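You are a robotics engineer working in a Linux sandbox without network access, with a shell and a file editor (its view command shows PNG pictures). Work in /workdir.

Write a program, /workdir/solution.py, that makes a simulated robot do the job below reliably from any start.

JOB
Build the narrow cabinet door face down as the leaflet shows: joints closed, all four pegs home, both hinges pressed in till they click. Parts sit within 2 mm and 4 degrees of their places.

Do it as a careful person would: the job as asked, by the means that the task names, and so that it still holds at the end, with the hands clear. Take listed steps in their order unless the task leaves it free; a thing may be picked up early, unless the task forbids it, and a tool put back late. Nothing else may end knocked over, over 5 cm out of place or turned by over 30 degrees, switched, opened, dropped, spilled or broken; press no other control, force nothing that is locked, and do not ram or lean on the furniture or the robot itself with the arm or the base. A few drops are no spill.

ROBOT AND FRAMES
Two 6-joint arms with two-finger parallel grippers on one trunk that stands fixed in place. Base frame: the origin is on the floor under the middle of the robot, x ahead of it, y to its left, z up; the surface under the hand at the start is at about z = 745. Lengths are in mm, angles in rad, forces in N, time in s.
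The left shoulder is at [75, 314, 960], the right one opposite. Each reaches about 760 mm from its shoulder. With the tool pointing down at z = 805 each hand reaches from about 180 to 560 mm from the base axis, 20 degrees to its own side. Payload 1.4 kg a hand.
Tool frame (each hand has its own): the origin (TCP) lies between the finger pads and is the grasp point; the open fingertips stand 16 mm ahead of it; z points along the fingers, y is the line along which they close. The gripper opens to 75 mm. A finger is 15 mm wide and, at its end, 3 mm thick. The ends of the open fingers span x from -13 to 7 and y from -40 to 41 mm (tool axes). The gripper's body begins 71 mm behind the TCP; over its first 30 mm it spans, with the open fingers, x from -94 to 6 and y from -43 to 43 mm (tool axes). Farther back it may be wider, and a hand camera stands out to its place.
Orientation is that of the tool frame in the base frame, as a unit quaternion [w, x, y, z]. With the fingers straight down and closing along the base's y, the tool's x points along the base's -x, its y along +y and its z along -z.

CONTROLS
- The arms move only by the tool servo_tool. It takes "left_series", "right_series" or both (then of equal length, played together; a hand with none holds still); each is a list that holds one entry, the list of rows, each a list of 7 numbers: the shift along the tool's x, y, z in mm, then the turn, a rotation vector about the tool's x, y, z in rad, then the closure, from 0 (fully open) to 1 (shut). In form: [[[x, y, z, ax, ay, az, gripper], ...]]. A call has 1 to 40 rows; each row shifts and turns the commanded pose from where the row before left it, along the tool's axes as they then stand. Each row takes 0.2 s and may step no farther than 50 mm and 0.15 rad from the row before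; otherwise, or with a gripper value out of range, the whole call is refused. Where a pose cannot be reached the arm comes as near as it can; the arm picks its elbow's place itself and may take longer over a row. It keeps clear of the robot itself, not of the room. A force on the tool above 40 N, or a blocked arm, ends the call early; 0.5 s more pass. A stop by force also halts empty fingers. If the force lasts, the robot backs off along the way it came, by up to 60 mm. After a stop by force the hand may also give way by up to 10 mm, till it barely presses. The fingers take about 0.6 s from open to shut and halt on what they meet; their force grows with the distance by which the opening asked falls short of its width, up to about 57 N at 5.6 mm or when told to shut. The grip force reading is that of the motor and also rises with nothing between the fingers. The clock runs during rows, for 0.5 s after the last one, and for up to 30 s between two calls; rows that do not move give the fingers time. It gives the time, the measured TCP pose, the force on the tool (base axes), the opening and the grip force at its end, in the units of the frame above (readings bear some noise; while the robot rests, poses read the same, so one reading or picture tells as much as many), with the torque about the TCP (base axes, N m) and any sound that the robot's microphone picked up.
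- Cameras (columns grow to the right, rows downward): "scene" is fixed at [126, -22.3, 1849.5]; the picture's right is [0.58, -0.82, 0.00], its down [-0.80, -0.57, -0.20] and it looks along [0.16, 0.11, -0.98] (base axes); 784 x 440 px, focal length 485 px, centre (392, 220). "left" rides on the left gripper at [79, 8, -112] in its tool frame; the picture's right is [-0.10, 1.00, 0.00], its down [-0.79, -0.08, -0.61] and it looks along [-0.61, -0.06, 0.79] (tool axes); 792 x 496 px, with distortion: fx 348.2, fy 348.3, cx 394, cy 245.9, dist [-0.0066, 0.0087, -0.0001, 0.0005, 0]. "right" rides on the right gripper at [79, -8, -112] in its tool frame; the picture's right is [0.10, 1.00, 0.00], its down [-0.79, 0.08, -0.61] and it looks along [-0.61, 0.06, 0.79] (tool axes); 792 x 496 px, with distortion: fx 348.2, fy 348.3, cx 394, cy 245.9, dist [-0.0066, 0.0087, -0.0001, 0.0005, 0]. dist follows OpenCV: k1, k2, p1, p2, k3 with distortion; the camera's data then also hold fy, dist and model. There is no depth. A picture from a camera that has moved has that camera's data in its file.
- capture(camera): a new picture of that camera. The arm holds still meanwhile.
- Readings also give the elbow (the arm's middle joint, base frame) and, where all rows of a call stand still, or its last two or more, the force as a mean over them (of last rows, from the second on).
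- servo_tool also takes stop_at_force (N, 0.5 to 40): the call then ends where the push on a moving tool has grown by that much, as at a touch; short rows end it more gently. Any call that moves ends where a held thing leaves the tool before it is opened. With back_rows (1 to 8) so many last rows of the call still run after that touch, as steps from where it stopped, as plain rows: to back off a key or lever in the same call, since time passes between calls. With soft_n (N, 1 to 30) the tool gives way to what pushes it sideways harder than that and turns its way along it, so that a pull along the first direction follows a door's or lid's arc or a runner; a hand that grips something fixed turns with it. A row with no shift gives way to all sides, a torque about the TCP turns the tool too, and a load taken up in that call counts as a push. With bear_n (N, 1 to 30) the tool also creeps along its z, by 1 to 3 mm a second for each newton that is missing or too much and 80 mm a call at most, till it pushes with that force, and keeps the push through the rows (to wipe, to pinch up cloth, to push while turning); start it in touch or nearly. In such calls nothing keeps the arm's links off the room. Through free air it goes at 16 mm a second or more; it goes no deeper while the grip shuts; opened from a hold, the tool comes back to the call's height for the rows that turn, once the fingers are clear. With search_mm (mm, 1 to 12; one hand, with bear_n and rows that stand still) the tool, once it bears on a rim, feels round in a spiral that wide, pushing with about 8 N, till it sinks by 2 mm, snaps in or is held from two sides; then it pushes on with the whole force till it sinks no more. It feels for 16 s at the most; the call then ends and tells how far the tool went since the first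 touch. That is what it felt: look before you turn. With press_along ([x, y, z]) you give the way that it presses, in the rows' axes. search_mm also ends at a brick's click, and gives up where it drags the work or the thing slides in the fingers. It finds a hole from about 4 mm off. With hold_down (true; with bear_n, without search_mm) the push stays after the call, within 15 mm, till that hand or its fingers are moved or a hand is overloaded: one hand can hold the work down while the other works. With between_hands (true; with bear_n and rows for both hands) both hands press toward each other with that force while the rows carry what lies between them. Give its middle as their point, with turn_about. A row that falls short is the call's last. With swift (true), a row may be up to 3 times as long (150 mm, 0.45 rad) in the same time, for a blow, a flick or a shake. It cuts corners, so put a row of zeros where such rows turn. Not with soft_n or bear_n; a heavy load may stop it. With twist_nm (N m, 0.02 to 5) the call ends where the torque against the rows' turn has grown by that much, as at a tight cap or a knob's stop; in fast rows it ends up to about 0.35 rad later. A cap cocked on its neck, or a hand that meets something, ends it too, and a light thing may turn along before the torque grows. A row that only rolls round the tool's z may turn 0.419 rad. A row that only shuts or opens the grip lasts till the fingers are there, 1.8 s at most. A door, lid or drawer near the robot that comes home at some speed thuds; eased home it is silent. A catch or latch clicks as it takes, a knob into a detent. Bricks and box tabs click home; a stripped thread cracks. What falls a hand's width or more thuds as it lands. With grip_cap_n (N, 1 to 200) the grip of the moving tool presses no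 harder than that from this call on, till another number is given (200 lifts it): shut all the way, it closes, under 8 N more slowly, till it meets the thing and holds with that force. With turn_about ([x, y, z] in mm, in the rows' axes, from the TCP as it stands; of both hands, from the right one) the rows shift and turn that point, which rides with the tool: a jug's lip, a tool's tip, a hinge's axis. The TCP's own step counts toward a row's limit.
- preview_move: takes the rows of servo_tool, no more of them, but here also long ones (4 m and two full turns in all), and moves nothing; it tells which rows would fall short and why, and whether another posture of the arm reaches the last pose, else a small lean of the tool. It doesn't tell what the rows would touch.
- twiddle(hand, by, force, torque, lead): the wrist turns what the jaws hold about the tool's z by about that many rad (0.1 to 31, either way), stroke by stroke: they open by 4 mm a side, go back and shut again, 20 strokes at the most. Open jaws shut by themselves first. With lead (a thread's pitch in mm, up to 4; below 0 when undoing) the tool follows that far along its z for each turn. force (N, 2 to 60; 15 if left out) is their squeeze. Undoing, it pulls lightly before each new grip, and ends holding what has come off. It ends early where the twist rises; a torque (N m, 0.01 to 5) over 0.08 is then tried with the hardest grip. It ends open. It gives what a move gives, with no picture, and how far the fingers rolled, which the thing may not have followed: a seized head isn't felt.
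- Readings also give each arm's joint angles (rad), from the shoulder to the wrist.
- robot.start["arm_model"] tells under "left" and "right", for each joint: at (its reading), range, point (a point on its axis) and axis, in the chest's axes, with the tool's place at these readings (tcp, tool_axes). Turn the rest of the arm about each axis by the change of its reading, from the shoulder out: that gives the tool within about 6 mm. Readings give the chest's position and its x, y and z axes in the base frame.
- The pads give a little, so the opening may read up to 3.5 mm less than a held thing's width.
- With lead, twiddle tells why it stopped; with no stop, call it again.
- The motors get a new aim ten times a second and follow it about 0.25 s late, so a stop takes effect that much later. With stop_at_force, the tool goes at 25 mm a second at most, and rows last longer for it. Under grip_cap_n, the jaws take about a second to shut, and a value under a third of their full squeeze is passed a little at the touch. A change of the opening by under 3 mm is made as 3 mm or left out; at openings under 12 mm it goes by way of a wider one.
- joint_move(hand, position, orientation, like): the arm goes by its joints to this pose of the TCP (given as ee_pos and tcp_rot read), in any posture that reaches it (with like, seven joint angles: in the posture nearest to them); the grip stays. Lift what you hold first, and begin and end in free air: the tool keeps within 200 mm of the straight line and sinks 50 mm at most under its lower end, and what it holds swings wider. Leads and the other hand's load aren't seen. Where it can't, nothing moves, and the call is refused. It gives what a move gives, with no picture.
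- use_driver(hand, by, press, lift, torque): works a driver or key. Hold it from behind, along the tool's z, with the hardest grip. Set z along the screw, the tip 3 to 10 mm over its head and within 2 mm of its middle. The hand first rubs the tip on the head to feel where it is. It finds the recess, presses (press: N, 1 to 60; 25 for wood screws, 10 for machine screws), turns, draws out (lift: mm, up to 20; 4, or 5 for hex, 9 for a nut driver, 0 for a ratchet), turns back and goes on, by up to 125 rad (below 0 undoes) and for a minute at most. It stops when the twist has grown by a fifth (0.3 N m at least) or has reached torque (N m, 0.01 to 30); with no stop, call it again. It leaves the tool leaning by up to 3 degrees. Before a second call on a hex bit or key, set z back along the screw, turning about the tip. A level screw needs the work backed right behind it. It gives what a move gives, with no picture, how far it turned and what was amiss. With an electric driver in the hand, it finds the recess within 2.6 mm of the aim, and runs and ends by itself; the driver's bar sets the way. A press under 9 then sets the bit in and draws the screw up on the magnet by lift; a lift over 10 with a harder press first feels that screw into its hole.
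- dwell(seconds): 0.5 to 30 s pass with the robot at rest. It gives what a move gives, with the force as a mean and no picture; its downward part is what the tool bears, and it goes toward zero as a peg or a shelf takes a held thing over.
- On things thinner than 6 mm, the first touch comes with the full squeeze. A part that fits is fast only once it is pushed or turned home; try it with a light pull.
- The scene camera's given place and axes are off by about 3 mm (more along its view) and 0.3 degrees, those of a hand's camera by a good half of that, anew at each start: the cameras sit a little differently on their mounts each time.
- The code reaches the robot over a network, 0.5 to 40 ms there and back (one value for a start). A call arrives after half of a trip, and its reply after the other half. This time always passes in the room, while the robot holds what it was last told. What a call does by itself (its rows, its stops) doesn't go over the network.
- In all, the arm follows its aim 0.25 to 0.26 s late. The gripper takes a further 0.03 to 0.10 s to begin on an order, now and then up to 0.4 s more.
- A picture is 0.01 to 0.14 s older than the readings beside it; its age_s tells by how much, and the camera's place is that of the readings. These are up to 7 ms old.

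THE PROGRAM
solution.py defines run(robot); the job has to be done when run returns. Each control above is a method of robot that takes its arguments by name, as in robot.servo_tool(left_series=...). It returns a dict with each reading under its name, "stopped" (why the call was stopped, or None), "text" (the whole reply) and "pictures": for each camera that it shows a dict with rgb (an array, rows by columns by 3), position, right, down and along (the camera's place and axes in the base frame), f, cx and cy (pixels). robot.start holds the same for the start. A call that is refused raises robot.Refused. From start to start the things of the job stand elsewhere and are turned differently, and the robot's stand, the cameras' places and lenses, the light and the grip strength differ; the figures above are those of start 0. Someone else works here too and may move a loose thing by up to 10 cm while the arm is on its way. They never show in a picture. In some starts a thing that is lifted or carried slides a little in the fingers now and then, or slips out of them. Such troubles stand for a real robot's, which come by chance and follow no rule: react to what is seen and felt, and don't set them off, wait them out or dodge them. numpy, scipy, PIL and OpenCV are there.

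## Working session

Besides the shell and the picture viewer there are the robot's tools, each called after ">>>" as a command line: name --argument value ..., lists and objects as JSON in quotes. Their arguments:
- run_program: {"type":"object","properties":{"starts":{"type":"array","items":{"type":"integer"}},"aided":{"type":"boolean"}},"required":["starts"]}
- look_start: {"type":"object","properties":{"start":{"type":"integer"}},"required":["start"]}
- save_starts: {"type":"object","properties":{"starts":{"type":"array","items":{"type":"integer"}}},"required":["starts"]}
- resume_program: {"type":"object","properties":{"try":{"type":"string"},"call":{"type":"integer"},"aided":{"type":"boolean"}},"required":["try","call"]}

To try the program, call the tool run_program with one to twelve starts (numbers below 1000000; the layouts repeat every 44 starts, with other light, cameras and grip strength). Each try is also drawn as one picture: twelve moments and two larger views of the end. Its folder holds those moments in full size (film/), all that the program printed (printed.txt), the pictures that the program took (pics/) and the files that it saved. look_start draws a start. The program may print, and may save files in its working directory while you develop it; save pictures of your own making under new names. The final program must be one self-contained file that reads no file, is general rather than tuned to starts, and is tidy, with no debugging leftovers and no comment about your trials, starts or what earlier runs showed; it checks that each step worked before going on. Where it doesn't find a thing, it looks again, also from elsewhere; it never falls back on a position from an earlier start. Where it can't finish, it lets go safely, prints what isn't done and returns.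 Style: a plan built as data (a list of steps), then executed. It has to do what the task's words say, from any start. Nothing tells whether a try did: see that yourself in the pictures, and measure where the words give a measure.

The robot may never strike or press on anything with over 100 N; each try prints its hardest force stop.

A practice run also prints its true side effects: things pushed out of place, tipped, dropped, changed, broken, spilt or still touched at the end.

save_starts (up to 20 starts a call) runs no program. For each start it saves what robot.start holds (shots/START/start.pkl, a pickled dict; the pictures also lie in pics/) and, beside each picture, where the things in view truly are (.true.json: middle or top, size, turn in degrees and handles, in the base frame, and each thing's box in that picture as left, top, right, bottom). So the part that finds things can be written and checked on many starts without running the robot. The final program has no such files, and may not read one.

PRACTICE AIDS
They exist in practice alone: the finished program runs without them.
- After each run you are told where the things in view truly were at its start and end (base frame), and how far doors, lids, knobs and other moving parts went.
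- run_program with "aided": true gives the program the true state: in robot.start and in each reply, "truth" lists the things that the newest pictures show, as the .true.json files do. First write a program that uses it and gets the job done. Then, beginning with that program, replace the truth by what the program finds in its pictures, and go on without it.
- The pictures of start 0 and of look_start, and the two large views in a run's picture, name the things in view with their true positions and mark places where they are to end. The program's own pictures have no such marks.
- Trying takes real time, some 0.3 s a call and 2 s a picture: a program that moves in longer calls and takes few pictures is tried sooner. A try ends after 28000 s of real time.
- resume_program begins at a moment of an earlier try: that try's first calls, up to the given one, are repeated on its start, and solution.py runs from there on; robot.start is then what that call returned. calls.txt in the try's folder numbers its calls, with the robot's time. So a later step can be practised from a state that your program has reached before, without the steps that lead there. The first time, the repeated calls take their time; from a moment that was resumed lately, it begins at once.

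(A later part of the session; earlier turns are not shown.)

```bash
cd /workdir; cat src/p5_arm.py; grep '^\[' runs/050_start25/notes.txt | awk -F'[][]' '$2>=745 && $2<=822' | grep -v TRUTH | cut -c1-200 | head -90
```

```text
from p4_chart import *
# ---------------------------------------------------------------- driving one arm

LEADS = np.array([(-0.9, 6.1), (-3.1, 21.6), (-2.5, 14.4), (0.3, 13.2), (0, 14.8), (-0.7, 13.5)]) / 1000
LEADS_PER_LOAD = np.array([(0, 0), (-7.9, 20.3), (-5.3, 6.6), (-3, 6), (0, 0), (0, 0)]) / 1000
LEAD_SPREAD = np.array([variances(0.003, 0.002)] * 6)
SCATTER = np.array([0.0015, 0.003, 0.0045, 0.002, 0.0013, 0.002])
PITCHING = np.array([0, 1, 1, 1, 0, 0], bool)
SUBSETS = [np.array(bits, bool) for bits in itertools.product((0, 1), repeat=6)]


class Arm:
    """Moves a soft arm by its joints' aims, which are set ahead of the goal by the friction and by the force wanted."""

    def __init__(self, robot, hand, chart):
        self.robot, self.hand, self.chart = robot, hand, chart
        self.reply = robot.start
        self.q = read_joints(self.reply, hand)
        self.aim, self.strain = self.q.copy(), np.zeros(6)
        self.learnt, self.unsure = np.zeros((6, 2)), LEAD_SPREAD.copy()
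        self.closure, self.load, self.hold, self.pinch, self.width = 0.0, None, np.eye(4), np.zeros(3), 0.0
        self.in_step, self.heard = True, ''

    def leads(self, q):
        """Each joint's bias and friction: it comes to rest behind its aim by the one, plus or minus the other."""
        bias, friction = (LEADS + LEADS_PER_LOAD * loads(self.hand, q)[:, None] + self.learnt).T
        return bias, np.maximum(friction, 0.003)

    @property
    def effort(self):
        """Which way each joint was last driven against its friction, and how far it is strained beyond that."""
        bias, friction = self.leads(self.q)
        lead = self.aim - self.q - bias
        way = np.clip((lead - self.strain) / friction, -1, 1)
        return np.array([way, lead - friction * way])

    @property
    def give(self):
        """How far the true joints lie from their readings by play and flex."""
        errors = self.chart.errors[self.hand]
        return (np.array([errors[PLAY], errors[FLEX]]) * self.effort).sum(0)

    @property
    def tool(self):
        return self.chart.tool(self.hand, self.q, self.effort)

    @property
    def opening(self):
        return self.reply[self.hand + '_opening']

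    @property
    def holds(self):
        """Whether the fingers stand as far apart as they did on the load."""
        return self.load is not None and self.opening > self.width - 2.5

    @property
    def clicked(self):
        return 'snap' in self.heard or 'click' in self.heard

    @property
    def force(self):
        """What the tool presses with."""
        return -np.array(self.reply.get(self.hand + '_mean force', self.reply[self.hand + '_ft_force']))

    def presses(self, times=1.0):
        """Whether the force is so many times more than friction and a load can account for."""
        return abs(self.force[2]) > 3.5 * times or np.linalg.norm(self.force[:2]) > 5.5 * times

    def joints(self, T, margin=0.06):
        """The joints for the true tool pose T, or None where that leaves too little room to press and correct."""
        q = self.chart.joints(self.hand, T)
        if q is None or q[2] < 0.5 or (q < JOINT_LOW + margin).any() or (q > JOINT_HIGH - margin).any():
            return None
        return q

    def take_in(self, reply):
        q = read_joints(reply, self.hand)
        self.chart.travelled(self.hand, np.linalg.norm(q - self.q))
        self.reply, self.q = reply, q
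        self.heard += str(reply.get('heard') or '')
        if self.load:
            self.load.T = self.tool @ self.hold

    def send(self, aims, rest=2, pace=35.0, **options):
        """Plays the aims as rows; returns whether all of them ran."""
        rows, here = [], forward(self.hand, self.aim)
        for aim in aims:
            start, aim = self.aim, np.clip(aim, JOINT_LOW + 0.005, JOINT_HIGH - 0.005)
            move = gap(here, forward(self.hand, aim))
            count = int(max(np.linalg.norm(move[:3]) / pace, np.linalg.norm(move[3:]) / 0.11, abs(aim - start).max() / 0.15)) + 1
            for k in range(1, count + 1):
                there = forward(self.hand, start + (aim - start) * k / count)
                step = inv(here) @ there
                rows.append([*map(float, step[:3, 3]), *map(float, rotvec(step)), self.closure])
                here = there
            self.aim = aim
        rows += [[0.0] * 6 + [self.closure]] * rest
        for first in range(0, len(rows), 40):
            self.take_in(self.robot.servo_tool(**{self.hand + '_series': [rows[first:first + 40]]}, **options))
            if self.reply['stopped'] or 'out of reach' in self.reply['text']:
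                self.lose_aim()
                return False
        return True

    def lose_aim(self):
        self.aim, self.in_step = self.q.copy(), False
        self.strain, self.learnt = np.zeros(6), np.zeros((6, 2))

    def resync(self, anyway=False):
        """Makes the commanded pose known again after a stop; the hand has to be in free air."""
        if self.in_step and not anyway:
            return
        T = forward(self.hand, self.q)
        x, y, z, w = Rotation.from_matrix(T[:3, :3]).as_quat()
        aim = self.q.copy()
        try:
            self.take_in(self.robot.joint_move(hand=self.hand, position=T[:3, 3].tolist(), orientation=[w, x, y, z],
                                               like=self.reply[self.hand + '_joint angles']))
        except self.robot.Refused:
            return
        self.aim, self.in_step = aim, True
        self.strain, self.learnt = np.zeros(6), np.zeros((6, 2))

    def grip(self, opening, rest=4):
        self.closure = float(np.clip(1 - opening / 75, 0, 1))
        self.send([], rest)

    def strain_for(self, force, point):
        """How far the aims have to lead for the tool to press with force at a point of the tool frame."""
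        return self.rates(point)[:3].T @ np.array(force, float) / 1000 / STIFFNESS

    def follow(self, path, force=(0, 0, 0), point=(0, 0, 0), free=True, rest=2, pace=35.0, calm=False):
        """Runs along a list of joint positions, pressing with force; in free air it learns the friction.

        With calm, the pitching joints that are not to move are left to their friction, so that no jitter shifts them.
        """
        play, spring = self.chart.errors[self.hand][PLAY], 1 - self.chart.errors[self.hand][FLEX]
        before, last, way = self.q.copy(), self.q + self.give, np.zeros(6)
        old, aims, (bias, friction) = self.strain, [], self.leads(self.q)
        aim = self.q + bias + np.clip(self.aim - spring * old - self.q - bias, -friction, friction) * ~(PITCHING & calm)
        self.strain = self.strain_for(force, point) + (self.strain_for(UP * self.load.weight, self.hold[:3, 3]) if self.load else 0)
        for k, q in enumerate(path):
            moves = abs(q - last) > 0.0012
            way, last = np.where(moves, np.sign(q - last), way), np.where(moves, q, last)
            bias, friction = self.leads(q)
            aim = np.where(moves, q + (friction - play) * way + bias, aim)
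            aims.append(aim + spring * (old + (self.strain - old) * min(1, (k + 1) / min(len(path), 4))))
        if not self.send(aims, rest, pace):
            reason = self.reply['stopped'] or 'the pose is out of reach'
            note('stopped', self.reply['text'][:300])
            trouble = Setback if 'left the tool' in reason else Blocked if self.reply['stopped'] or not free else OutOfReach
            raise trouble('the %s arm was stopped: %s' % (self.hand, reason))
        trace(self, way, before, free)
        if free and self.presses(2.2):
            raise Setback('the %s hand has met something' % self.hand)
        if free and not self.presses():
            self.learn(way, self.q - before)

    def learn(self, way, moved):
        """A Kalman filter for each joint's bias and friction, fed with how far it has come to rest behind its aim."""
        kept = np.exp(-3 * np.linalg.norm(moved) - 0.08)
        self.learnt *= (kept if self.in_step else 1, kept)
        self.unsure = kept ** 2 * self.unsure + (1 - kept ** 2) * LEAD_SPREAD * (1 if self.in_step else 4, 1)
        bias, friction = self.leads(self.q)
        miss = np.clip(self.aim - self.strain - self.q - bias - friction * way, -0.015, 0.015)
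        H = np.c_[np.ones(6), way] * ((way != 0) & ((abs(moved) > 0.002) | (miss * way > 0)))[:, None]
        PH = np.einsum('jab,jb->ja', self.unsure, H)
        gain = PH / ((PH * H).sum(1) + 0.003 ** 2)[:, None]
        self.unsure -= gain[:, :, None] * PH[:, None]
        self.learnt += gain * miss[:, None]

    def line(self, T, start=None, step=8.0):
        """The joint positions along the straight way to the true tool pose T."""
        start = self.tool if start is None else start
        move = gap(start, T)
        count = int(max(np.linalg.norm(move[:3]) / step, np.linalg.norm(move[3:]) / (0.005 * step))) + 1
        path = [self.joints(nudge(start, move * k / count), 0.01) for k in range(1, count + 1)]
        if any(q is None for q in path):
            raise OutOfReach('the %s arm cannot reach that far' % self.hand)
        return path

    def straight(self, T, step=8.0, **how):
        self.follow(self.line(T, step=step), **how)

    def press(self, force, point):
        """Bears down with force from where the tool stands; a soft arm that does so may count as blocked."""
        with contextlib.suppress(Blocked):
            self.follow([self.q + self.give] * 4, -UP * force, point, free=False, rest=3)

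    def inch(self, T, way, point, most):
        """Aims at T, then strains the joints by no more than it takes to make up for what is left, so that nothing jumps."""
        self.straight(T, point=point, free=False, pace=8.0)
        force, give = np.zeros(3), np.array([self.rates(point)[:3] @ self.strain_for(axis, point) for axis in np.eye(3)])
        for _ in range(30):
            miss = self.miss(T, point)[:3]
            note('inch', miss @ way, force, (self.miss(T, point) * (1, 1, 1, 1000, 1000, 1000)).round(1), self.force)
            if miss @ way < 0.3 or np.linalg.norm(force) > most:
                return
            across = miss - way * (miss @ way)
            more = way * max(0.8 * miss @ way, 0.8) / (way @ give @ way) + np.linalg.solve(give, 0.5 * (across - across.clip(-1, 1)))
            force, self.strain = force + more, self.strain + self.strain_for(more, point)
            if not self.send([self.aim + self.strain_for(more, point)], pace=8.0):
                return

    def ease(self, way, back=0.6):
        """Stops pressing along way."""
        self.straight(at(*-back * way) @ self.tool, free=False, pace=12.0)
        self.unburden()

    def unburden(self):
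        """Draws the aims back till the tool hardly presses, so that nothing jumps when it comes free."""
        for again in range(7):
            if not self.presses(1.3):
                return
            if again:
                self.learnt[:, 0] -= 0.8 * self.strain_for(self.force, (0, 0, 0))
                self.in_step = False
            self.strain = np.zeros(6)
            self.send([self.q + self.leads(self.q)[0]], pace=12.0)

    def miss(self, T, point=(0, 0, 0)):
        tool = self.tool
        return np.r_[apply(T, point) - apply(tool, point), rotvec(T[:3, :3] @ tool[:3, :3].T)]

    def rates(self, point):
        """How a point of the tool moves with each joint."""
        return jacobian(self.hand, self.q + self.chart.errors[self.hand][OFFSETS], point)

    def fall(self, point):
        """How a point of the tool moves for each mm that the shoulder alone lowers it."""
        return self.rates(point)[:3, 1] / -self.rates(point)[2, 1]

    def stoop(self, drop, point):
        """Lowers a point of the tool gently by the shoulder alone, so that it stays on a known arc."""
        floor = apply(self.tool, point)[2] - min(drop, 10)
        for extra in (0, 2, 5):
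            left = apply(self.tool, point)[2] - floor
            if left > 0.8 and not self.presses(1.3):
                self.follow([self.q + self.give + np.eye(6)[1] * (left + extra) / -self.rates(point)[2, 1]], free=False, pace=4.0, calm=True)

    def astray(self, T, tolerance, point, way=UP):
        """The miss in tolerances, and the weights that give it; the first two are taken across way."""
        weights = np.eye(6)
        weights[:2, 2] = -way[:2] / way[2]
        weights /= np.array(tolerance, float)[:, None]
        return weights @ self.miss(T, point), weights

    def settle(self, T, tolerance, point=(0, 0, 0), way=UP, tries=7, **how):
        """Corrects until a point of the tool is within tolerance of its place, by as few and as fine joints as will do."""
        for k in range(tries):
            miss, weights = self.astray(T, tolerance, point, way)
            if abs(miss).max() <= 1 + 0.2 * k:
                return
            if (abs(miss) > np.maximum(1, np.repeat((4, 0.04), 3) / tolerance)).any():
                self.straight(T, point=point, **how)
                continue
            J = weights @ self.rates(point)
            scatter = SCATTER / np.where(PITCHING, max(np.sin(self.q[2] - 0.24), 0.2), 1)
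            options = []
            for used in SUBSETS[1:]:
                A = J[:, used]
                step = np.zeros(6)
                step[used] = np.linalg.solve(A.T @ A + 100 * np.eye(used.sum()), A.T @ miss)
                step /= max(1, abs(step).max() / 0.04)
                options.append((np.sum((miss - J @ step) ** 2) + 0.3 * np.sum((A * scatter[used]) ** 2), step))
            step = min(options, key=lambda option: option[0])[1]
            self.follow([self.q + self.give + step], point=point, pace=6.0, calm=True, **how)
[745] inch 1.77 [ 0.07 -0.81 -2.82] [-1.8  1.6 -1.9  6.1 15.2 -4.3] [-3.95  0.75 -0.58]
[746] inch 1.83 [-0.03 -0.8  -2.96] [-1.8  1.6 -2.   6.2 15.5 -4.4] [-2.99  0.79 -0.17]
[747] inch 2.24 [-0.12 -0.8  -3.12] [-2.2  1.8 -3.3  7.  17.6 -4.5] [-2.74  1.04 -0.68]
[748] inch 1.57 [-0.06 -0.83 -3.51] [-1.6  1.5 -1.9  5.5 14.2 -4.6] [-2.72  0.72 -0.76]
[749] inch 1.97 [-0.14 -0.84 -3.65] [-2.   1.6 -3.2  6.3 16.3 -4.7] [-3.57  0.38 -1.06]
[750] inch 2.04 [-0.06 -0.88 -4.03] [-2.   1.6 -3.2  6.3 16.6 -4.8] [-2.95  0.6  -0.86]
[751] inch 2.11 [ 0.03 -0.92 -4.42] [-2.1  1.6 -3.3  6.3 16.9 -4.9] [-3.22  0.54 -1.59]
[752] inch 2.09 [ 0.12 -0.97 -4.82] [-2.1  2.  -3.4  8.6 16.6 -4.2] [-2.48  0.02 -1.07]
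[753] inch 2.06 [ 0.21 -0.99 -5.22] [-2.   2.4 -3.4 10.1 16.3 -2.8] [-2.85  0.18 -1.59]
[754] inch 2.23 [ 0.29 -0.99 -5.61] [-2.2  2.1 -3.6  8.7 17.2 -4.3] [-2.6   0.69 -2.23]
[755] inch 2.30 [ 0.39 -1.02 -6.04] [-2.3  2.1 -3.7  8.7 17.5 -4.3] [-3.23  0.72 -2.04]
[756] inch 2.08 [ 0.5  -1.05 -6.49] [-2.1  2.  -3.1  8.8 17.9 -4.4] [-4.1   0.69 -2.05]
[757] inch 2.15 [ 0.54 -1.06 -6.84] [-2.1  2.  -2.6  9.7 20.2 -4.5] [-4.05  0.79 -1.85]
[758] inch 1.81 [ 0.49 -1.06 -7.09] [-1.8  1.8 -2.4  9.  18.6 -4.5] [-4.23  0.65 -2.46]
[759] inch 2.28 [ 0.45 -1.05 -7.31] [-2.3  2.  -2.7  9.8 20.8 -4.6] [-4.23  0.45 -2.5 ]
[760] inch 2.27 [ 0.41 -1.05 -7.59] [-2.3  2.4 -2.8 11.4 20.5 -3.2] [-3.04  0.21 -2.86]
[761] inch 1.73 [ 0.36 -1.02 -7.86] [-1.7  2.2 -2.1 10.7 19.  -3.2] [-4.4   0.7  -3.06]
[762] inch 1.79 [ 0.28 -0.99 -8.02] [-1.8  2.2 -2.2 10.8 19.2 -3.2] [-4.7   0.57 -3.07]
[762] pushed 1.79 [-1.77  2.18 -2.18 10.78 19.23 -3.2 ]
[766] gauge [-45.76   3.92] [-0.25  0.31] [-0.39  1.5   0.29  0.29] -0.19 [-1.29 -0.05  0.02  0.    0.    0.  ]
[766] slid 0 -3.15 3.15 2.90
[766] push left 0 [-0.71  0.   -0.71] [ 2.86  0.   20.06]
[772] inch 3.65 [0. 0. 0.] [-3.7 -4.5 -3.2 -1.5  4.4 -8.7] [-3.35  1.71  0.81]
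[773] inch 3.60 [ 0.01 -0.32 -0.54] [-3.6 -3.3 -3.5  2.8 12.4 -8.6] [-3.36  0.96  0.75]
[774] inch 3.11 [ 0.03 -0.57 -1.08] [-3.1 -2.  -2.8  6.  14.  -9.9] [-2.69  0.76  0.3 ]
[775] inch 3.61 [-0.03 -0.71 -1.46] [-3.6 -1.6 -3.2  9.  17.6 -8.8] [-2.91  0.7   0.04]
[776] inch 3.81 [-0.11 -0.83 -1.9 ] [-3.8 -0.6 -3.4  8.6 21.7 -8.4] [-3.4   1.03 -0.42]
[777] inch 3.25 [-0.2  -0.92 -2.34] [-3.2 -0.5 -2.7 10.  19.7 -8. ] [-3.99  0.75 -0.44]
[778] inch 3.51 [-0.34 -0.99 -2.66] [-3.5 -0.1 -3.2 13.2 23.5 -6.7] [-4.14  0.93 -0.86]
[779] inch 3.17 [-0.43 -1.07 -3.06] [-3.2 -0.  -2.1 10.9 22.7 -7.4] [-2.91  0.49 -1.05]
[780] inch 3.54 [-0.66 -1.11 -3.27] [-3.5  0.4 -3.4 13.1 24.4 -6.1] [-4.07  0.37 -1.25]
[781] inch 3.27 [-0.71 -1.2  -3.72] [-3.3  0.3 -3.3 13.8 23.  -7.9] [-2.92  0.16 -1.32]
[782] inch 3.11 [-0.76 -1.28 -4.13] [-3.1  2.  -2.9 13.8 23.5 -5.4] [-2.49  0.12 -1.33]
[783] inch 2.90 [-0.88 -1.29 -4.45] [-2.9  2.  -3.5 14.6 23.6 -4.8] [-2.47  0.15 -1.71]
[784] inch 3.05 [-0.89 -1.31 -4.87] [-3.   1.9 -3.6 13.9 24.3 -5.7] [-3.3   0.36 -1.73]
[785] inch 3.11 [-0.87 -1.36 -5.32] [-3.1  2.  -3.7 14.7 24.5 -5.1] [-3.97  0.4  -2.12]
[786] inch 2.81 [-0.86 -1.39 -5.78] [-2.8  1.9 -3.6 14.  23.  -5.2] [-3.99 -0.16 -2.33]
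[787] inch 2.91 [-0.83 -1.43 -6.22] [-2.9  1.9 -3.7 14.  23.4 -5.3] [-3.71  0.53 -2.61]
[788] inch 3.01 [-0.79 -1.47 -6.68] [-3.   1.8 -3.8 14.  23.9 -5.5] [-4.39  0.38 -2.97]
[789] inch 1.92 [-0.75 -1.52 -7.16] [-1.9  3.3 -3.2 13.3 22.4 -2.7] [-4.25  0.52 -3.16]
[790] inch 2.48 [-0.71 -1.45 -7.48] [-2.5  4.  -4.  15.7 23.9 -1.1] [-4.39  0.31 -3.5 ]
[791] inch 2.04 [-0.65 -1.37 -7.91] [-2.   3.5 -3.4 13.7 23.  -2.5] [-4.4   0.34 -3.67]
[791] pushed 2.04 [-2.02  3.45 -3.37 13.66 23.04 -2.48]
[795] gauge [-45.92   4.  ] [-0.16  0.08] [-0.23  1.5   0.21  0.21] -0.09 [-1.36 -0.05  0.02  0.    0.    0.  ]
[795] slid 0 -2.89 3.76 3.00
[795] push left 0 [-0.71  0.   -0.71] [ 2.86  0.   20.06]
[800] inch 3.32 [0. 0. 0.] [-3.3 -3.  -4.  -0.4  8.2 -4.9] [-3.03  0.78  0.65]
[801] inch 2.86 [ 0.14 -0.25 -0.63] [-2.9 -0.5 -3.7  4.2 12.1 -7.6] [-3.33  1.06  0.69]
[802] inch 2.65 [ 0.21 -0.35 -1.12] [-2.7 -0.7 -3.4  3.8 11.6 -7.9] [-3.02  1.28  0.52]
[803] inch 3.12 [ 0.27 -0.45 -1.57] [-3.1 -0.6 -3.9  4.9 14.8 -8.1] [-3.03  0.86  0.33]
[804] inch 3.06 [ 0.35 -0.56 -2.11] [-3.1 -0.7 -3.5  5.2 14.3 -9.1] [-2.29  0.53 -0.01]
[805] inch 3.08 [ 0.36 -0.65 -2.56] [-3.1 -0.4 -3.5  6.7 14.1 -7.9] [-1.95  0.64 -0.26]
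[806] inch 2.53 [ 0.38 -0.75 -3.02] [-2.5  0.  -3.5  6.2 13.6 -7. ] [-2.96  0.91 -0.59]
[807] inch 2.63 [ 0.47 -0.85 -3.48] [-2.6 -0.  -3.6  6.1 14.  -7.3] [-2.79  0.51 -0.69]
[808] inch 2.73 [ 0.56 -0.95 -3.96] [-2.7 -0.1 -3.7  6.1 14.4 -7.5] [-3.54  0.76 -1.11]
[809] inch 2.62 [ 0.66 -1.05 -4.46] [-2.6 -0.2 -3.4  6.  14.8 -7.7] [-3.34  0.73 -0.99]
[810] inch 2.62 [ 0.71 -1.14 -4.9 ] [-2.6  0.3 -3.4 10.5 14.6 -9.5] [-2.82  0.3  -1.37]
[811] inch 2.62 [ 0.78 -1.23 -5.35] [-2.6  0.6 -3.5 11.9 14.3 -8.2] [-3.04  0.22 -1.75]
[812] inch 2.72 [ 0.85 -1.33 -5.8 ] [-2.7  0.6 -3.6 11.9 14.7 -8.4] [-2.95  0.33 -1.62]
[813] inch 2.33 [ 0.92 -1.43 -6.27] [-2.3  1.8 -3.7 10.3 15.7 -7.2] [-3.56  0.22 -1.98]
[814] inch 2.10 [ 1.05 -1.48 -6.75] [-2.1  1.7 -3.5  9.9 15.1 -7.3] [-3.92  0.2  -1.97]
[815] inch 2.68 [ 1.16 -1.53 -7.18] [-2.7  2.4 -3.9 14.1 17.6 -7.4] [-3.06 -0.   -2.29]
[816] inch 2.56 [ 1.25 -1.54 -7.66] [-2.5  2.4 -3.6 14.2 18.  -7.5] [-3.47  0.2  -2.32]
[817] inch 2.64 [ 1.31 -1.55 -8.09] [-2.6  2.4 -3.4 14.7 19.4 -7.5] [-3.66  0.48 -2.67]
[817] pushed 2.64 [-2.63  2.38 -3.39 14.73 19.4  -7.52]
[821] gauge [-45.88   3.81] [ 0.04 -0.2 ] [-0.27  1.46  0.41  0.41] -0.02 [-1.38 -0.03  0.02  0.    0.    0.  ]
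[821] slid 0 -2.73 3.09 3.00
[821] push left 0 [-0.71  0.   -0.71] [ 2.86  0.   20.06]
```

```bash
cd /workdir; ls runs/050_start402 | head -30; ls runs/046_start400; cat runs/046_start400/printed.txt | tail; for r in runs/050_*; do echo == $r; grep '^\[' $r/notes.txt | grep -e '\] gauge ' -e '\] slid' | tail -2 | cut -c1-160;  grep '^\[' $r/notes.txt | grep -e TRUTH | tail -1 | cut -c1-200; grep -c '\] slid' $r/notes.txt; done
```

```text
calls.txt
film
film.png
log.pkl
notes.txt
pics
printed.txt
s0.ckpt
s1.ckpt
s10.ckpt
s11.ckpt
s2.ckpt
s3.ckpt
s4.ckpt
s5.ckpt
s6.ckpt
s7.ckpt
s8.ckpt
s9.ckpt
solution.py
calls.txt
film
film.png
pics
printed.txt
solution.py
The door is built.
== runs/050_start10
[942] gauge [-47.58   1.86] [ 0.8  -0.22] [-0.34  0.7   0.44  0.44] 0.01 [ 0.11 -0.27  0.03 -0.    0.    0.  ]
[942] slid 0 -2.05 2.92 3.00
[942] TRUTH boredsti [603, -3, 763] y0 t0; plainsti [503, -3, 763] y180 t0; doorrai [553, 121, 763] y0 t0; doorrai [553, -127, 763] y180 t0; doorpan [554, -3, 760] y0 t0; walnupeg [591, -127, 775] y-3
5
== runs/050_start17
[941] gauge [-46.7    0.84] [-0.24  1.06] [-1.15  1.5  -0.56 -0.21] -0.31 [-0.48 -0.22  0.1  -0.    0.   -0.  ]
[941] slid 1 0.67 0.37 -0.69
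[941] TRUTH boredsti [610, 12, 763] y-2 t0; plainsti [510, 15, 763] y178 t0; doorrai [564, 137, 763] y-2 t0; doorrai [556, -110, 763] y178 t0; doorpan [561, 13, 760] y-2 t0; walnupeg [594, -111, 775] 
8
== runs/050_start25
[854] gauge [-46.13   3.9 ] [-0.26  0.09] [-0.02  1.5   0.32  0.32] 0.04 [-1.44 -0.03  0.02  0.    0.    0.  ]
[854] slid 0 -2.73 3.87 3.00
[854] TRUTH boredsti [604, 99, 763] y0 t0; plainsti [504, 99, 763] y180 t0; doorrai [555, 224, 763] y0 t0; doorrai [554, -24, 763] y180 t0; doorpan [556, 100, 760] y180 t0; walnupeg [516, -25, 775] y-
8
== runs/050_start30
[682] gauge [-45.95  -1.21] [1.94 0.46] [-0.44 -0.44 -0.1  -0.1 ] -0.44 [-0.03  0.14  0.1   0.    0.    0.  ]
[682] slid 0 1.50 3.04 1.10
[682] TRUTH boredsti [454, 144, 763] y-1 t0; plainsti [354, 145, 763] y179 t0; doorrai [406, 269, 763] y-1 t0; doorrai [403, 21, 763] y179 t0; doorpan [404, 144, 760] y0 t0; walnupeg [365, 21, 775] y-
5
== runs/050_start34
[821] gauge [-45.3   -2.38] [-0.05  0.45] [-0.74  0.56  0.27  0.27] -0.38 [-1.29 -0.11  0.06  0.    0.    0.  ]
[821] slid 1 0.72 -0.19 -0.64
[821] TRUTH boredsti [563, 148, 763] y0 t0; plainsti [462, 147, 763] y181 t0; doorrai [512, 272, 763] y1 t0; doorrai [514, 24, 763] y181 t0; doorpan [514, 148, 760] y1 t0; walnupeg [550, 272, 775] y-5
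7
== runs/050_start37
[874] gauge [-48.82  -1.2 ] [0.12 1.5 ] [ 1.19  1.19 -0.26 -0.26] 0.40 [-0.98 -0.81  0.05  0.    0.   -0.  ]
[874] slid 1 1.24 1.81 0.32
[874] TRUTH boredsti [461, -48, 763] y2 t0; plainsti [360, -51, 763] y182 t0; doorrai [406, 74, 763] y2 t0; doorrai [414, -174, 763] y182 t0; doorpan [412, -49, 760] y182 t0; walnupeg [368, 73, 775] y
8
== runs/050_start402
[810] gauge [-47.41   1.24] [-0.    0.66] [0.79 0.79 0.06 0.06] -0.39 [-0.32  0.13  0.04 -0.    0.   -0.  ]
[810] slid 1 0.72 1.24 0.57
[810] TRUTH boredsti [503, 146, 763] y-1 t0; plainsti [402, 149, 763] y180 t0; doorrai [454, 271, 763] y-1 t0; doorrai [452, 23, 763] y179 t0; doorpan [454, 148, 760] y-1 t0; walnupeg [414, 24, 775] y
6
== runs/050_start403
[977] gauge [-45.32   4.86] [ 1.41 -0.19] [-0.26  0.07 -0.03 -0.03] 0.37 [-0.55  0.03  0.   -0.   -0.   -0.  ]
[977] slid 0 1.31 2.54 1.13
[977] TRUTH boredsti [505, -49, 763] y0 t0; plainsti [405, -50, 763] y180 t0; doorrai [454, 75, 763] y0 t0; doorrai [455, -173, 763] y180 t0; doorpan [455, -50, 760] y180 t0; walnupeg [416, 74, 775] y
8
== runs/050_start407
[795] gauge [-46.74   1.71] [ 0.42 -0.24] [1.04 1.08 0.45 0.45] -0.00 [-0.21  0.11  0.08 -0.    0.    0.  ]
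[795] slid 0 1.48 1.44 1.03
[795] TRUTH boredsti [458, 62, 763] y-1 t0; plainsti [358, 64, 763] y179 t0; doorrai [406, -61, 763] y179 t0; doorrai [410, 187, 763] y-1 t0; doorpan [409, 63, 760] y-1 t0; walnupeg [448, 186, 775] y1
8
== runs/050_start408
[991] gauge [-44.92  -1.8 ] [1.68 0.2 ] [-0.4  -0.18 -0.53 -0.53] 0.03 [ 0.18 -0.    0.02 -0.   -0.    0.  ]
[991] slid 0 1.39 3.98 2.30
[991] TRUTH boredsti [455, 94, 763] y0 t0; plainsti [355, 94, 763] y180 t0; doorrai [406, 218, 763] y0 t0; doorrai [405, -30, 763] y180 t0; doorpan [405, 93, 760] y0 t0; walnupeg [443, 218, 775] y-56 
8
== runs/050_start41
[976] gauge [-47.21  -1.79] [ 1.15 -0.09] [ 0.01  0.01 -0.35 -0.35] -0.01 [-0.57  0.27  0.07 -0.    0.    0.  ]
[976] slid 0 1.17 2.59 1.43
[976] TRUTH boredsti [453, -6, 763] y0 t0; plainsti [353, -6, 763] y180 t0; doorrai [403, 118, 763] y0 t0; doorrai [403, -130, 763] y180 t0; doorpan [403, -7, 760] y0 t0; walnupeg [441, 118, 775] y-90
8
== runs/050_start410
[820] gauge [-47.81   3.03] [0.98 0.04] [0.52 0.52 0.06 0.06] 0.08 [ 0.42 -0.42  0.1  -0.   -0.    0.  ]
[820] slid 0 1.50 1.65 0.67
[820] TRUTH boredsti [503, 48, 763] y0 t0; plainsti [403, 49, 763] y180 t0; doorrai [453, 173, 763] y0 t0; doorrai [452, -75, 763] y180 t0; doorpan [454, 48, 760] y0 t0; walnupeg [415, 173, 775] y174 
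6
```

```bash
cd /workdir; for r in runs/050_*; do echo == $r; grep '^\[' $r/notes.txt | grep -e SETBACK -e END -e CRASH | cut -c1-200; done; cat dev.py | head -60
```

```text
== runs/050_start10
[52] SETBACK the right arm was stopped: stopped in row 24 (right hand): the held thing left the tool; the commanded pose is now the measured one 
[118] SETBACK the rail is not where it was 
[456] SETBACK the peg is not in its hole 
[944] END [] time 1554.60 cpu 180.16
== runs/050_start17
[259] SETBACK the panel lies where no grip takes it to its place 
[943] END [] time 1546.80 cpu 160.30
== runs/050_start25
[111] SETBACK the right arm was stopped: stopped in row 29 (right hand): the held thing left the tool; the commanded pose is now the measured one 
[352] SETBACK the peg is not between the fingers 
[856] END [] time 1432.40 cpu 175.95
== runs/050_start30
[684] END [] time 1097.30 cpu 162.55
== runs/050_start34
[172] SETBACK the panel is not where it was 
[823] END [] time 1363.50 cpu 112.14
== runs/050_start37
[876] END [] time 1447.90 cpu 160.45
== runs/050_start402
[92] SETBACK the rail is not where it was 
[812] END [] time 1309.00 cpu 152.29
== runs/050_start403
[727] SETBACK the hinge has dodged the fingers 
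[979] END [] time 1601.90 cpu 124.16
== runs/050_start407
[797] END [] time 1320.80 cpu 160.52
== runs/050_start408
[145] SETBACK the right arm was stopped: stopped in row 7 (right hand): the arm was blocked; the commanded pose is now the measured one 
[251] SETBACK the right arm was stopped: stopped in row 5 (right hand): the arm was blocked; the commanded pose is now the measured one 
[253] SETBACK the right arm was stopped: stopped in row 10 (right hand): the arm was blocked; the commanded pose is now the measured one 
[416] SETBACK the right arm was stopped: stopped in row 5 (right hand): the arm was blocked; the commanded pose is now the measured one 
[418] SETBACK the right arm was stopped: stopped in row 9 (right hand): the arm was blocked; the commanded pose is now the measured one 
[993] END [] time 1616.00 cpu 156.38
== runs/050_start41
[245] SETBACK the left arm was stopped: stopped in row 14 (left hand): the held thing left the tool; the commanded pose is now the measured one 
[978] END [] time 1631.10 cpu 174.41
== runs/050_start410
[151] SETBACK the panel is not where it was 
[533] SETBACK the hinge is not safe in the hand 
[822] END [] time 1373.40 cpu 173.04
import sys,pickle,os
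sys.path.insert(0,'/workdir/src')
from p4_chart import *
from mont import mont
np.set_printoptions(precision=2,suppress=True,linewidth=190)
FR=np.array([.008,.028,.018,.016,.013,.015])
def load(run):
    L=pickle.load(open(f'/workdir/runs/{run}/log.pkl','rb')); out=[]
    for e in L:
        if 'pic' in e:
            h=e['h']; v=View(e['pic'],e['r'][h+'_opening']); v.e=e; v.arm=h; v.q=read_joints(e['r'],h)
            v.drive=np.clip((inverse(h,e['cmd'])-v.q)/FR,-1,1); v.camera=camera_pose(e['pic']); v.tool=forward(h,v.q); out.append(v)
    return out
def start_of(s): return pickle.load(open(f'/workdir/shots/{s%44}/start.pkl','rb'))
def truth_pose(t):
    if 'hinge' in t['name']:
        R=rz(np.radians(t['yaw']+90))@ry(-np.radians(t['tilt'])); return pose(R,np.array(t['centre'])-R@(-.3,0,36))
    return at(t['centre'][0],t['centre'][1],754,np.radians(t['yaw']+90))
def draw(view,items,scale=1,crop=None,gamma=0.8,flip=True):
    im=(255*(np.clip(view.colour[:,:,::-1],0,255)/255.)**gamma).astype(np.uint8)
    x0=y0=0
    if crop is not None:
        x0,y0,x1,y1=[int(c) for c in crop]; im=cv2.copyMakeBorder(im,300,300,300,300,0)[y0+300:y1+300,x0+300:x1+300]
    im=cv2.resize(im,None,fx=scale,fy=scale,interpolation=cv2.INTER_CUBIC)
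    for shape,T,col in items:
        idx,uv,n,sg,_=contour(view,shape,T)
        for u in (uv-(x0,y0)+0.5)*scale-0.5: cv2.circle(im,(int(u[0]*16),int(u[1]*16)),12,col,-1,cv2.LINE_AA,4)
    return im[::-1,::-1].copy() if flip else im
```

```bash
cd /workdir; grep -c blocked runs/04[0-6]_*/printed.txt | grep -v ':0'; cat runs/046_*/printed.txt | sort | uniq -c | sort -rn | cut -c1-170; grep '^\[' runs/050_start408/notes.txt | grep -B4 -A1 stopped | grep -v TRUTH | cut -c1-420 | head -70
```

```text
runs/045_start320/printed.txt:3
runs/046_start408/printed.txt:4
     11 The door is built.
      5 Setback: the left hand has met something
      5 Setback: the hinge is not safe in the hand
      3 Setback: the peg is lost
      2 Setback: the right arm was stopped: stopped in row 7 (right hand): the arm was blocked; the commanded pose is now the measured one
      2 Setback: the left arm was stopped: stopped in row 6 (left hand): the held thing left the tool; the commanded pose is now the measured one
      2 Setback: the left arm was stopped: stopped in row 5 (left hand): the held thing left the tool; the commanded pose is now the measured one
      2 Setback: the hinge does not click
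      1 Setback: the right arm was stopped: stopped in row 6 (right hand): the held thing left the tool; the commanded pose is now the measured one
      1 Setback: the right arm was stopped: stopped in row 5 (right hand): the arm was blocked; the commanded pose is now the measured one
      1 Setback: the right arm was stopped: stopped in row 10 (right hand): the arm was blocked; the commanded pose is now the measured one
      1 Setback: the rail is not where it was
      1 Setback: the plain stile is not safe in the hand
      1 Setback: the left arm was stopped: stopped in row 7 (left hand): the held thing left the tool; the commanded pose is now the measured one
      1 Setback: the left arm was stopped: stopped in row 4 (left hand): the held thing left the tool; the commanded pose is now the measured one
      1 Setback: the left arm was stopped: stopped in row 15 (left hand): the held thing left the tool; the commanded pose is now the measured one
      1 Setback: the left arm was stopped: stopped in row 10 (left hand): the held thing left the tool; the commanded pose is now the measured one
      1 Not done: far left peg, far right peg, near right peg, near left peg, left hinge, right hinge, panel centred
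[113] fetch rail right 25.84 False [-235.76 -336.39   -0.07] 0.25 grip [41.43  0.   19.5 ] [-0.17  0.   -0.98]
[123] took rail right True 33.00 [-0.19  0.07 -0.55  0.21 -0.13  0.11]
[134] fetch rail right 0.86 True [-136.75  -60.84   -0.  ] 0.04 grip [ 3.   -0.   19.68] [-0.17  0.   -0.98]
[144] took rail right True 51.20 [-0.8   0.44 -0.37 -0.13  0.05 -0.09]
[145] stopped time: 279.0
[145] SETBACK the right arm was stopped: stopped in row 7 (right hand): the arm was blocked; the commanded pose is now the measured one 
[156] STEP right rail 1 75.16
--
[245] shove 11.88 0.22 [11.9 -0.1 -1.1 -5.1  2.2  2.1] [0. 0. 0.] [2.12 2.   0.87]
[246] shove 8.73 0.22 [ 8.7 -1.2 -1.1 -2.7  2.7 -1.2] [0. 0. 0.] [1.68 1.9  0.79]
[247] shove 4.79 0.13 [ 4.8 -0.  -1.  -3.9  6.   1.6] [0. 0. 0.] [2.25 1.95 0.21]
[248] shove 1.66 0.13 [ 1.6 -0.7 -0.8 -4.9  6.2  1.1] [0. 0. 0.] [2.54 2.06 0.56]
[251] stopped time: 449.8
[251] SETBACK the right arm was stopped: stopped in row 5 (right hand): the arm was blocked; the commanded pose is now the measured one 
[253] stopped time: 454.0
[253] SETBACK the right arm was stopped: stopped in row 10 (right hand): the arm was blocked; the commanded pose is now the measured one 
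[256] STEP panel 1 8.42
--
[410] shove 6.38 2.35 [  6.4  -1.   -1.1   1.7  -1.  -12.4] [0. 0. 0.] [4.1  2.74 0.04]
[411] shove 5.87 4.17 [  5.9  -0.8  -1.4   9.8  -6.3 -11.8] [0. 0. 0.] [ 5.72  4.73 -0.73]
[413] door pla [-119.8    0.5    1.3] -179.3; pan [-51.6  -0.8  -0. ] 0.3; rai [-50.6 122.8  -0.1] 0.8; rai [ -48.9 -126.8   -0.1] -179.8; stile [ 7.  -0.6  0. ]
[413] aside -121.21 1.00 0.00
[416] stopped time: 704.7
[416] SETBACK the right arm was stopped: stopped in row 5 (right hand): the arm was blocked; the commanded pose is now the measured one 
[418] stopped time: 708.7
[418] SETBACK the right arm was stopped: stopped in row 9 (right hand): the arm was blocked; the commanded pose is now the measured one 
[421] STEP plain stile 1 25.62
```

```bash
cd /workdir; cat src/p6_shop.py | head -330
```

```text
from p5_arm import *
# ---------------------------------------------------------------- the things on the bench, and looking at them

FLAT = variances(15, 15, 0.1, 0.001, 0.001, 0.15)
LOOSE = variances(15, 15, 4, 0.08, 0.08, 0.15)
STIRRED = variances(2, 2, 0, 0, 0, 0.015)
NUDGED = variances(5, 5, 0, 0, 0, 0.04)
GUESSED = variances(2, 2, 1, 0.04, 0.04, 0.06)
ROCKED = variances(0, 0, 0.7, 0.015, 0.015, 0.02)
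IN_HOLE = variances(0.6, 0.6, 1, 0.02, 0.02, 0.001)
STORED = variances(1, 1, 0.3, 0.01, 0.01, 0.001)
CREEP = variances(0.1, 0.05, 0.1, 0.001, 0.003, 0.001)
SLIP = variances(4, 0.3, 4, 0.01, 0.15, 0.01)
SLIDES = ((0.75, 1, (0,), (0, -0.12, 0.12, -0.25, 0.25)), (0.35, 1, (0,), (-0.4, 0.4, -0.55, 0.55, -0.7, 0.7)),
          (0.35, 6, (10, 20), np.linspace(-0.75, 0.75, 11)))
OVER_THE_SHOULDER = np.array([-0.45, 0.0, 1.0])
SEARCH = [(x, y, (-0.3, 0.4 * lean, 1)) for lean in (0, 1, -1) for x, y in
          ((-200, 300), (-40, 350), (90, 330), (-200, 100), (-60, 150), (-200, -100), (-60, -120), (-200, -300), (-50, -300))]
SEARCH[9:9] = [(-255, y, (0.5, -0.5 * np.sign(y), 1)) for y in (300, 120, -120, -300)]
AROUND = [OVER_THE_SHOULDER, (-0.3, 0.5, 1), (-0.3, -0.5, 1), (0.1, 0, 1), (-0.8, 0, 1)]
SIGHT_LINE = unit(np.array([-0.36, 0.0, 0.93]))


class Thing:
    """A part: its shape, the ways it can rest, the ways it can be gripped, and what is known of it.

    It is joined once it has entered its joint, and has a seat, which it follows from then on, once it is fast there.
    Once it has tumbled it may lie on another part, or in one of the further ways that falls lists.
    Its facing is the evidence so far that it does not lie the other way round.
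    """

    def __init__(self, name, shape, least, weight=0.0, rests=(), turns=1, grips=(), falls=()):
        self.name, self.shape, self.least, self.weight = name, shape, least, weight
        self.rests, self.turns, self.grips, self.falls = list(rests), turns, grips, list(falls)
        self.place, self.seat, self.known, self.missed, self.joined = np.eye(4), None, False, True, False
        self.facing, self.slack, self.snags, self.tumbled, self.sure = 0.0, None, [], False, False

    @property
    def T(self):
        return self.seat.T if self.seat else self.place

    @T.setter
    def T(self, T):
        self.place = T

    def lose(self):
        self.missed, self.tumbled, self.facing = True, True, 0.0

    @property
    def lies(self):
        return self.rests + self.falls * self.tumbled

    def rest_like(self, T):
        return min((rest for rest, _ in self.lies), key=lambda rest: abs(rest - T)[2, :3] @ (0.2, 0, 1))

    def surplus(self, fit):
        """By how much a fit is better than it has to be; of a long thing, a part is enough."""
        return max(fit.trust - self.least, (fit.score - 0.45) * (self.shape.radius > 90))

    def apart(self, A, B):
        """The farthest that a corner moves from the place A to the place B, unless the thing looks the same after it."""
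        corners = self.shape.corners * ((0, 0, 1) if self.shape is PEG else 1)
        twins = [B, B @ at(yaw=np.pi)] if self.shape in (RAIL, PANEL) else [B]
        return min(np.linalg.norm(apply(A, corners) - apply(T, corners), axis=1).max() for T in twins)


class Place:
    """A pose in a thing's frame, which follows whatever is learnt of that thing."""

    def __init__(self, base, offset):
        self.base, self.offset = base, offset

    @property
    def T(self):
        return self.base.T @ self.offset

    def moved(self, x=0.0, y=0.0, z=0.0):
        return Place(self.base, at(x, y, z) @ self.offset)


class Shop:
    """Both arms and all things: finds the things and moves the arms between them."""

    def __init__(self, robot, things):
        self.robot, self.things = robot, things
        self.chart = Chart(robot.start)
        self.arms = [Arm(robot, hand, self.chart) for hand in ('right', 'left')]
        self.bench = Thing('bench', BENCH, 0.3)
        self.bench.T = at(440, 50, BOARD_Z)
        self.parked = set()

    # ---- room to move

    def resting(self, *but):
        held = [arm.load for arm in self.arms]
        return [thing for thing in self.things if thing.known and thing not in held and thing not in but]

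    def obstacles(self, *but):
        fixed = [(self.bench.T, body) for body in (BENCH, LEAFLET, TABLE, BESIDE_BOARD)] + [(np.eye(4), ROBOT)]
        return fixed + [(thing.T, thing.shape) for thing in self.resting(*but)]

    def clutter(self, *but):
        """The obstacles that stand up from the board and the table."""
        return [(T, FITTINGS if body is BENCH else body) for T, body in self.obstacles(*but) if body is not TABLE]

    @staticmethod
    def room(body, T, obstacles, enough=30.0):
        for place, other in obstacles:
            enough = clearance(body, T, other, place, enough) if enough > 0 else enough
        return enough

    def headroom(self, arm, q, obstacles, enough):
        tool = self.chart.tool(arm.hand, q)
        room = self.room(hand_body(arm.opening), tool, obstacles, enough)
        return self.room(arm.load.shape, tool @ arm.hold, obstacles, room) if arm.load else room

    def sweep(self, arm, start, end):
        """Joint positions from start to end, with the tool's height changing evenly."""
        A, B = self.chart.tool(arm.hand, start), self.chart.tool(arm.hand, end)
        count = int(max(np.linalg.norm(B[:3, 3] - A[:3, 3]) / 22, abs(end - start).max() / 0.08)) + 1
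        path = []
        for t in np.arange(1, count + 1) / count:
            q = start + (end - start) * t
            T = self.chart.tool(arm.hand, q)
            level = arm.joints(raised(T, A[2, 3] + t * (B[2, 3] - A[2, 3]) - T[2, 3]), 0.01)
            path.append(q if level is None or abs(level - q).max() > 0.5 else level)
        return path

    def waypoints(self, arm, goal):
        """Joint positions over and behind both ends of a move and in between, with the ends first."""
        A, B = arm.tool, self.chart.tool(arm.hand, goal)
        middle = self.chart.tool(arm.hand, (arm.q + goal) / 2)
        tools = [at(x=-back, z=up) @ T for T in (A, B) for back in (0, 50, 110, -50) for up in (0, 25, 60, 110, 170) if back or up]
        tools += [raised(T, max(A[2, 3], B[2, 3]) - T[2, 3]) for T in (A, B)]
        tools += [pose(middle[:3, :3], (x, middle[1, 3], BOARD_Z + z)) for x in (290, 335, 380, 430) for z in (50, 80, 130, 200)]
        return [arm.q, goal] + [q for q in (arm.joints(T, 0.03) for T in tools) if q is not None]

    def brink(self, points):
        """How risky it is to have a loose thing at these points, so near the table's edge."""
        return 3 * np.exp(-(apply(inv(self.bench.T), points)[..., 0] + 210) / 40)

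    def route_costs(self, arm, nodes):
        """Short ways are cheap; an empty hand keeps high over whatever may have been moved, a full one low and off the brink."""
        tips = np.array([apply(self.chart.tool(arm.hand, q), FINGERTIP) for q in nodes])
        across = np.linalg.norm(tips[:, None, :2] - tips[:, :2], axis=2) + 60 * abs(np.array(nodes)[:, None] - nodes).max(2)
        height = tips[:, 2] - BOARD_Z
        dislike = np.maximum(height - 60, 0) / 40 + self.brink(tips) / 2 if arm.load else np.maximum(95 - height, 0) / 12
        return 25 + abs(height[:, None] - height) + across * (1 + np.maximum(dislike[:, None], dislike))

    def travel(self, arm, goal):
        for other in self.arms:
            if other is not arm:
                self.park(other)
        self.parked.discard(arm.hand)
        self.cross(arm, goal)

    def cross(self, arm, goal, margin=14.0):
        """Moves the arm to the joints goal by the lowest way that keeps clear of everything."""
        obstacles = self.obstacles() + [(other.tool, hand_body(75)) for other in self.arms if other is not arm]
        ends = [(forward(arm.hand, q)[:3, 3], self.headroom(arm, q, obstacles, margin)) for q in (arm.q, goal)]

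        def clear(q):
            here = forward(arm.hand, q)[:3, 3]
            needed = min([margin] + [room - 1.5 + 0.2 * np.linalg.norm(here - end) for end, room in ends])
            return self.headroom(arm, q, obstacles, margin) >= needed - 1e-6

        nodes = self.waypoints(arm, goal)
        costs, legs = self.route_costs(arm, nodes), {}
        for k in range(2, len(nodes)):
            if not clear(nodes[k]):
                costs[k] = costs[:, k] = np.inf
        while True:
            length, before = dijkstra(costs, indices=0, return_predecessors=True)
            if np.isinf(length[1]):
                raise OutOfReach('no clear way for the %s arm' % arm.hand)
            way = [1]
            while way[0]:
                way.insert(0, before[way[0]])
            for a, b in zip(way, way[1:]):
                if (a, b) not in legs:
                    legs[a, b] = self.sweep(arm, nodes[a], nodes[b])
                    if not all(clear(q) for q in legs[a, b]):
                        costs[a, b] = np.inf
                        break
            else:
                return arm.follow([q for a, b in zip(way, way[1:]) for q in legs[a, b] + [nodes[b]]])

    def park(self, arm):
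        if arm.hand not in self.parked:
            self.cross(arm, inverse(arm.hand, pose(DOWN, (255, 335 * SIDE[arm.hand], 1000))))
            arm.resync(anyway=True)
            self.parked.add(arm.hand)

    # ---- looking

    def picture(self, arm):
        view = View(self.robot.capture(camera=arm.hand)['pictures'][arm.hand], arm.opening)
        view.arm, view.q, view.effort, view.seen = arm.hand, arm.q, arm.effort, {}
        view.load = [(arm.load, arm.hold)] if arm.load else []
        self.chart.aim(view)
        return view

    def screens(self, view, thing):
        """What may hide the thing in this view."""
        screens = [(other.T, other.shape.solids) for other in self.resting(thing) if self.in_the_way(view, other, thing)]
        screens += [(view.tool @ T, load.shape.solids) for load, T in view.load if load is not thing]
        screens += [(np.eye(4), [SHELF])]
        fixed = LEAFLET.solids + FITTINGS.solids * (thing is not self.bench)
        return screens + [(self.bench.T, fixed)] * self.bench.known

    @staticmethod
    def in_the_way(view, other, thing):
        if not thing.known:
            return True
        (a, ra), (b, rb) = [(apply(t.T, t.shape.middle) - view.eye, t.shape.radius) for t in (other, thing)]
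        return np.linalg.norm(unit(a) - unit(b)) < 1.5 * (ra / np.linalg.norm(a) + rb / np.linalg.norm(b)) + 0.05

    @staticmethod
    def match(view, thing, spread, screens, distance):
        """The thing's best fit within the spread around where it is expected."""
        blur = 350 * np.sqrt(np.trace(spread[:3, :3])) / distance
        if blur < 2.5 or thing.shape is BENCH:
            return refine(view, thing.shape, thing.T, thing.T, spread, screens)
        turn = 1.5 * np.sqrt(spread[5, 5])
        guesses = [nudge(thing.T, np.r_[np.zeros(5), a]) for a in ((0, -turn, turn) if turn * thing.shape.radius > 3 else (0,))]
        fit = locate(view, thing.shape, guesses, spread, int(min(3 * blur + 4, 100)), screens, 3)
        if thing.shape is PEG:
            fit = max(fit, refine(view, PEG, thing.T, thing.T, spread, screens), key=lambda fit: fit.score)
        return refine(view, thing.shape, fit.T, thing.T, spread, screens, (3, 2))

    @staticmethod
    def match_ends(view, thing, fit, spread, screens):
        """A long thing fits almost as well where it is shifted along itself; tries if its ends fit better that way."""
        along = np.r_[fit.T[:3, 1], 0, 0, 0]
        fits = [refine(view, thing.shape, nudge(fit.T, d * along), fit.T, spread + 25 * np.outer(along, along), screens, (4, 3, 2))
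                for d in (-8, -4, 4, 8)]
        return max([fit] + [other for other in fits if other.merit > fit.merit + 0.05], key=lambda fit: fit.merit)

    def measure(self, view, thing, wanted=True):
        """Fits a thing near where it is expected and, if it is there, learns from it."""
        spread = self.chart.spread(view, thing)
        screens = self.screens(view, thing)
        index, _, _, _, shown = contour(view, thing.shape, thing.T, screens)
        if len(index) < 25 or not wanted and len(index) < 60 and shown < 0.5:
            return False
        distance = np.linalg.norm(apply(thing.T, thing.shape.edge[index]) - view.eye, axis=1).mean()
        fit = self.match(view, thing, spread, screens, distance)
        if fit.score < thing.least + 0.1 and thing is not self.bench and (wanted or shown > 0.4):
            moved = NUDGED + 6 * ROCKED * (thing.shape is HINGE)
            wider = self.match(view, thing, spread + moved, screens, distance)
            if wider.score > max(thing.least + 0.1, fit.score + 0.15):
                fit = wider
                self.chart.loosen(thing, moved)
        if wanted and (thing.shape is PLAIN_STILE or thing.shape is PANEL and not thing.joined):
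            fit = self.match_ends(view, thing, fit, spread, screens)
        if thing.shape is HINGE and thing.tumbled and not thing.joined and shown > 0.8:
            fit = self.turn_over(view, thing, fit, screens)
        if fit.score >= thing.least + 0.1 and self.chart.surprise(view, thing, fit) > 5:
            self.chart.doubt(view.arm)
            self.chart.loosen(thing, STIRRED * (thing is not self.bench))
        if fit.score < thing.least or fit.count < 25 or self.chart.surprise(view, thing, fit) > 7:
            thing.missed |= shown > 0.4 and distance < 400
            return False
        self.chart.update(view, thing, fit)
        view.seen[thing], thing.missed = fit, False
        if thing.shape is RAIL and not thing.joined:
            self.read_groove(view, thing, screens)
        return True

    def turn_over(self, view, hinge, fit, screens):
        """A hinge looks much the same with its flange on the other side; turns it about if that fits better on the whole."""
        T, spread = fit.T @ at(yaw=np.pi), NUDGED + 4 * ROCKED
        T = at(*T[:2, 3], self.floor(hinge, T), yaw_of(T)) @ hinge.rest_like(T)
        twin = locate(view, HINGE, [T], spread, 16, screens, 2)
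        note('turn over', fit.score, twin.score)
        hinge.facing += fit.score - twin.score
        if hinge.facing > -0.08 or twin.score < max(fit.score, 0.5):
            return fit
        hinge.facing = -hinge.facing
        self.chart.put(hinge, T, spread)
        return twin

    @staticmethod
    def read_groove(view, rail, screens):
        """A rail's grooved edge has a dark band; turns the rail about if the band is on the other side."""
        side = np.sign(apply(inv(rail.T), view.eye)[1])
        points = apply(rail.T, [[(x, 26 * side, z) for x in range(-20, 21, 2)] for z in (16, 9.5, 3)])
        shown, pixels = view.shows(points.reshape(-1, 3), screens, 3).reshape(3, -1).all(0), view.project(points)
        height = np.linalg.norm(pixels[0, 10] - pixels[2, 10])
        if shown.sum() >= 8 and height >= 9 and side * unit(view.eye - points[1, 10]) @ rail.T[:3, 1] > 0.2:
            upper, middle, lower = np.log(np.median(view.sample(pixels)[:, shown], 1) + 1)
            rail.facing += side * min(height, 18) / 12 * np.clip((middle - (upper + lower) / 2 + 0.1) / 0.1, -1, 1)
            if rail.facing < 0:
                rail.T, rail.facing = rail.T @ at(yaw=np.pi), -rail.facing

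    def measure_load(self, view, arm):
        """Fits the load in the hand, where it was or where it has slid to; too little shows of a peg to tell the latter."""
        load, T = arm.load, view.tool @ arm.hold
        turn, screens = np.kron(np.eye(2), view.tool[:3, :3]), self.screens(view, load)
        shape = HELD_PEG if load.shape is PEG else load.shape
        if load.shape is PEG:
            screens += [(thing.T, thing.shape.blots) for thing in self.resting() + [self.bench] if thing.shape is not PEG]
        spread = turn @ (load.slack + CREEP) @ turn.T
        fit = refine(view, shape, T, T, spread, screens, (4, 3, 2))
        pivot = view.tool @ at(z=8)
        for good, scale, sinks, angles in SLIDES * (load.shape is not PEG):
            if fit.score < good:
                wide = turn @ (load.slack + scale * SLIP) @ turn.T
                guesses = [pivot @ pose(ry(a)) @ inv(pivot) @ raised(T, -sink) for sink in sinks for a in angles]
                slid = refine(view, shape, locate(view, shape, guesses, wide, 24, screens, 4 * len(sinks)).T, T, wide, screens, (3, 2))
                if slid.score > max(fit.score + 0.1, 0.44 + 0.01 * scale) and slid.count > 0.7 * fit.count:
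                    fit, spread = slid, wide
        if fit.score > 0.3:
            arm.hold, load.T, view.seen[load] = inv(view.tool) @ fit.T, fit.T, fit
            load.slack = turn.T @ np.linalg.inv(np.linalg.inv(spread) + 0.3 * fit.info) @ turn
            view.load = [(load, arm.hold)]

    def look(self, arm, *wanted):
        """Takes a picture and measures the wanted things, and the larger things as landmarks."""
        view = self.picture(arm)
        if arm.load:
            self.measure_load(view, arm)
        marks = [thing for thing in self.resting(*wanted) if thing.shape is not PEG]
        marks.sort(key=lambda thing: -thing.shape.radius)
        for thing in marks[:1] + [self.bench] + marks[1:] + list(wanted):
            if thing.known and not thing.seat:
                self.measure(view, thing, thing in wanted)
        if arm.load:
            arm.load.T = view.tool @ arm.hold
        return view
```

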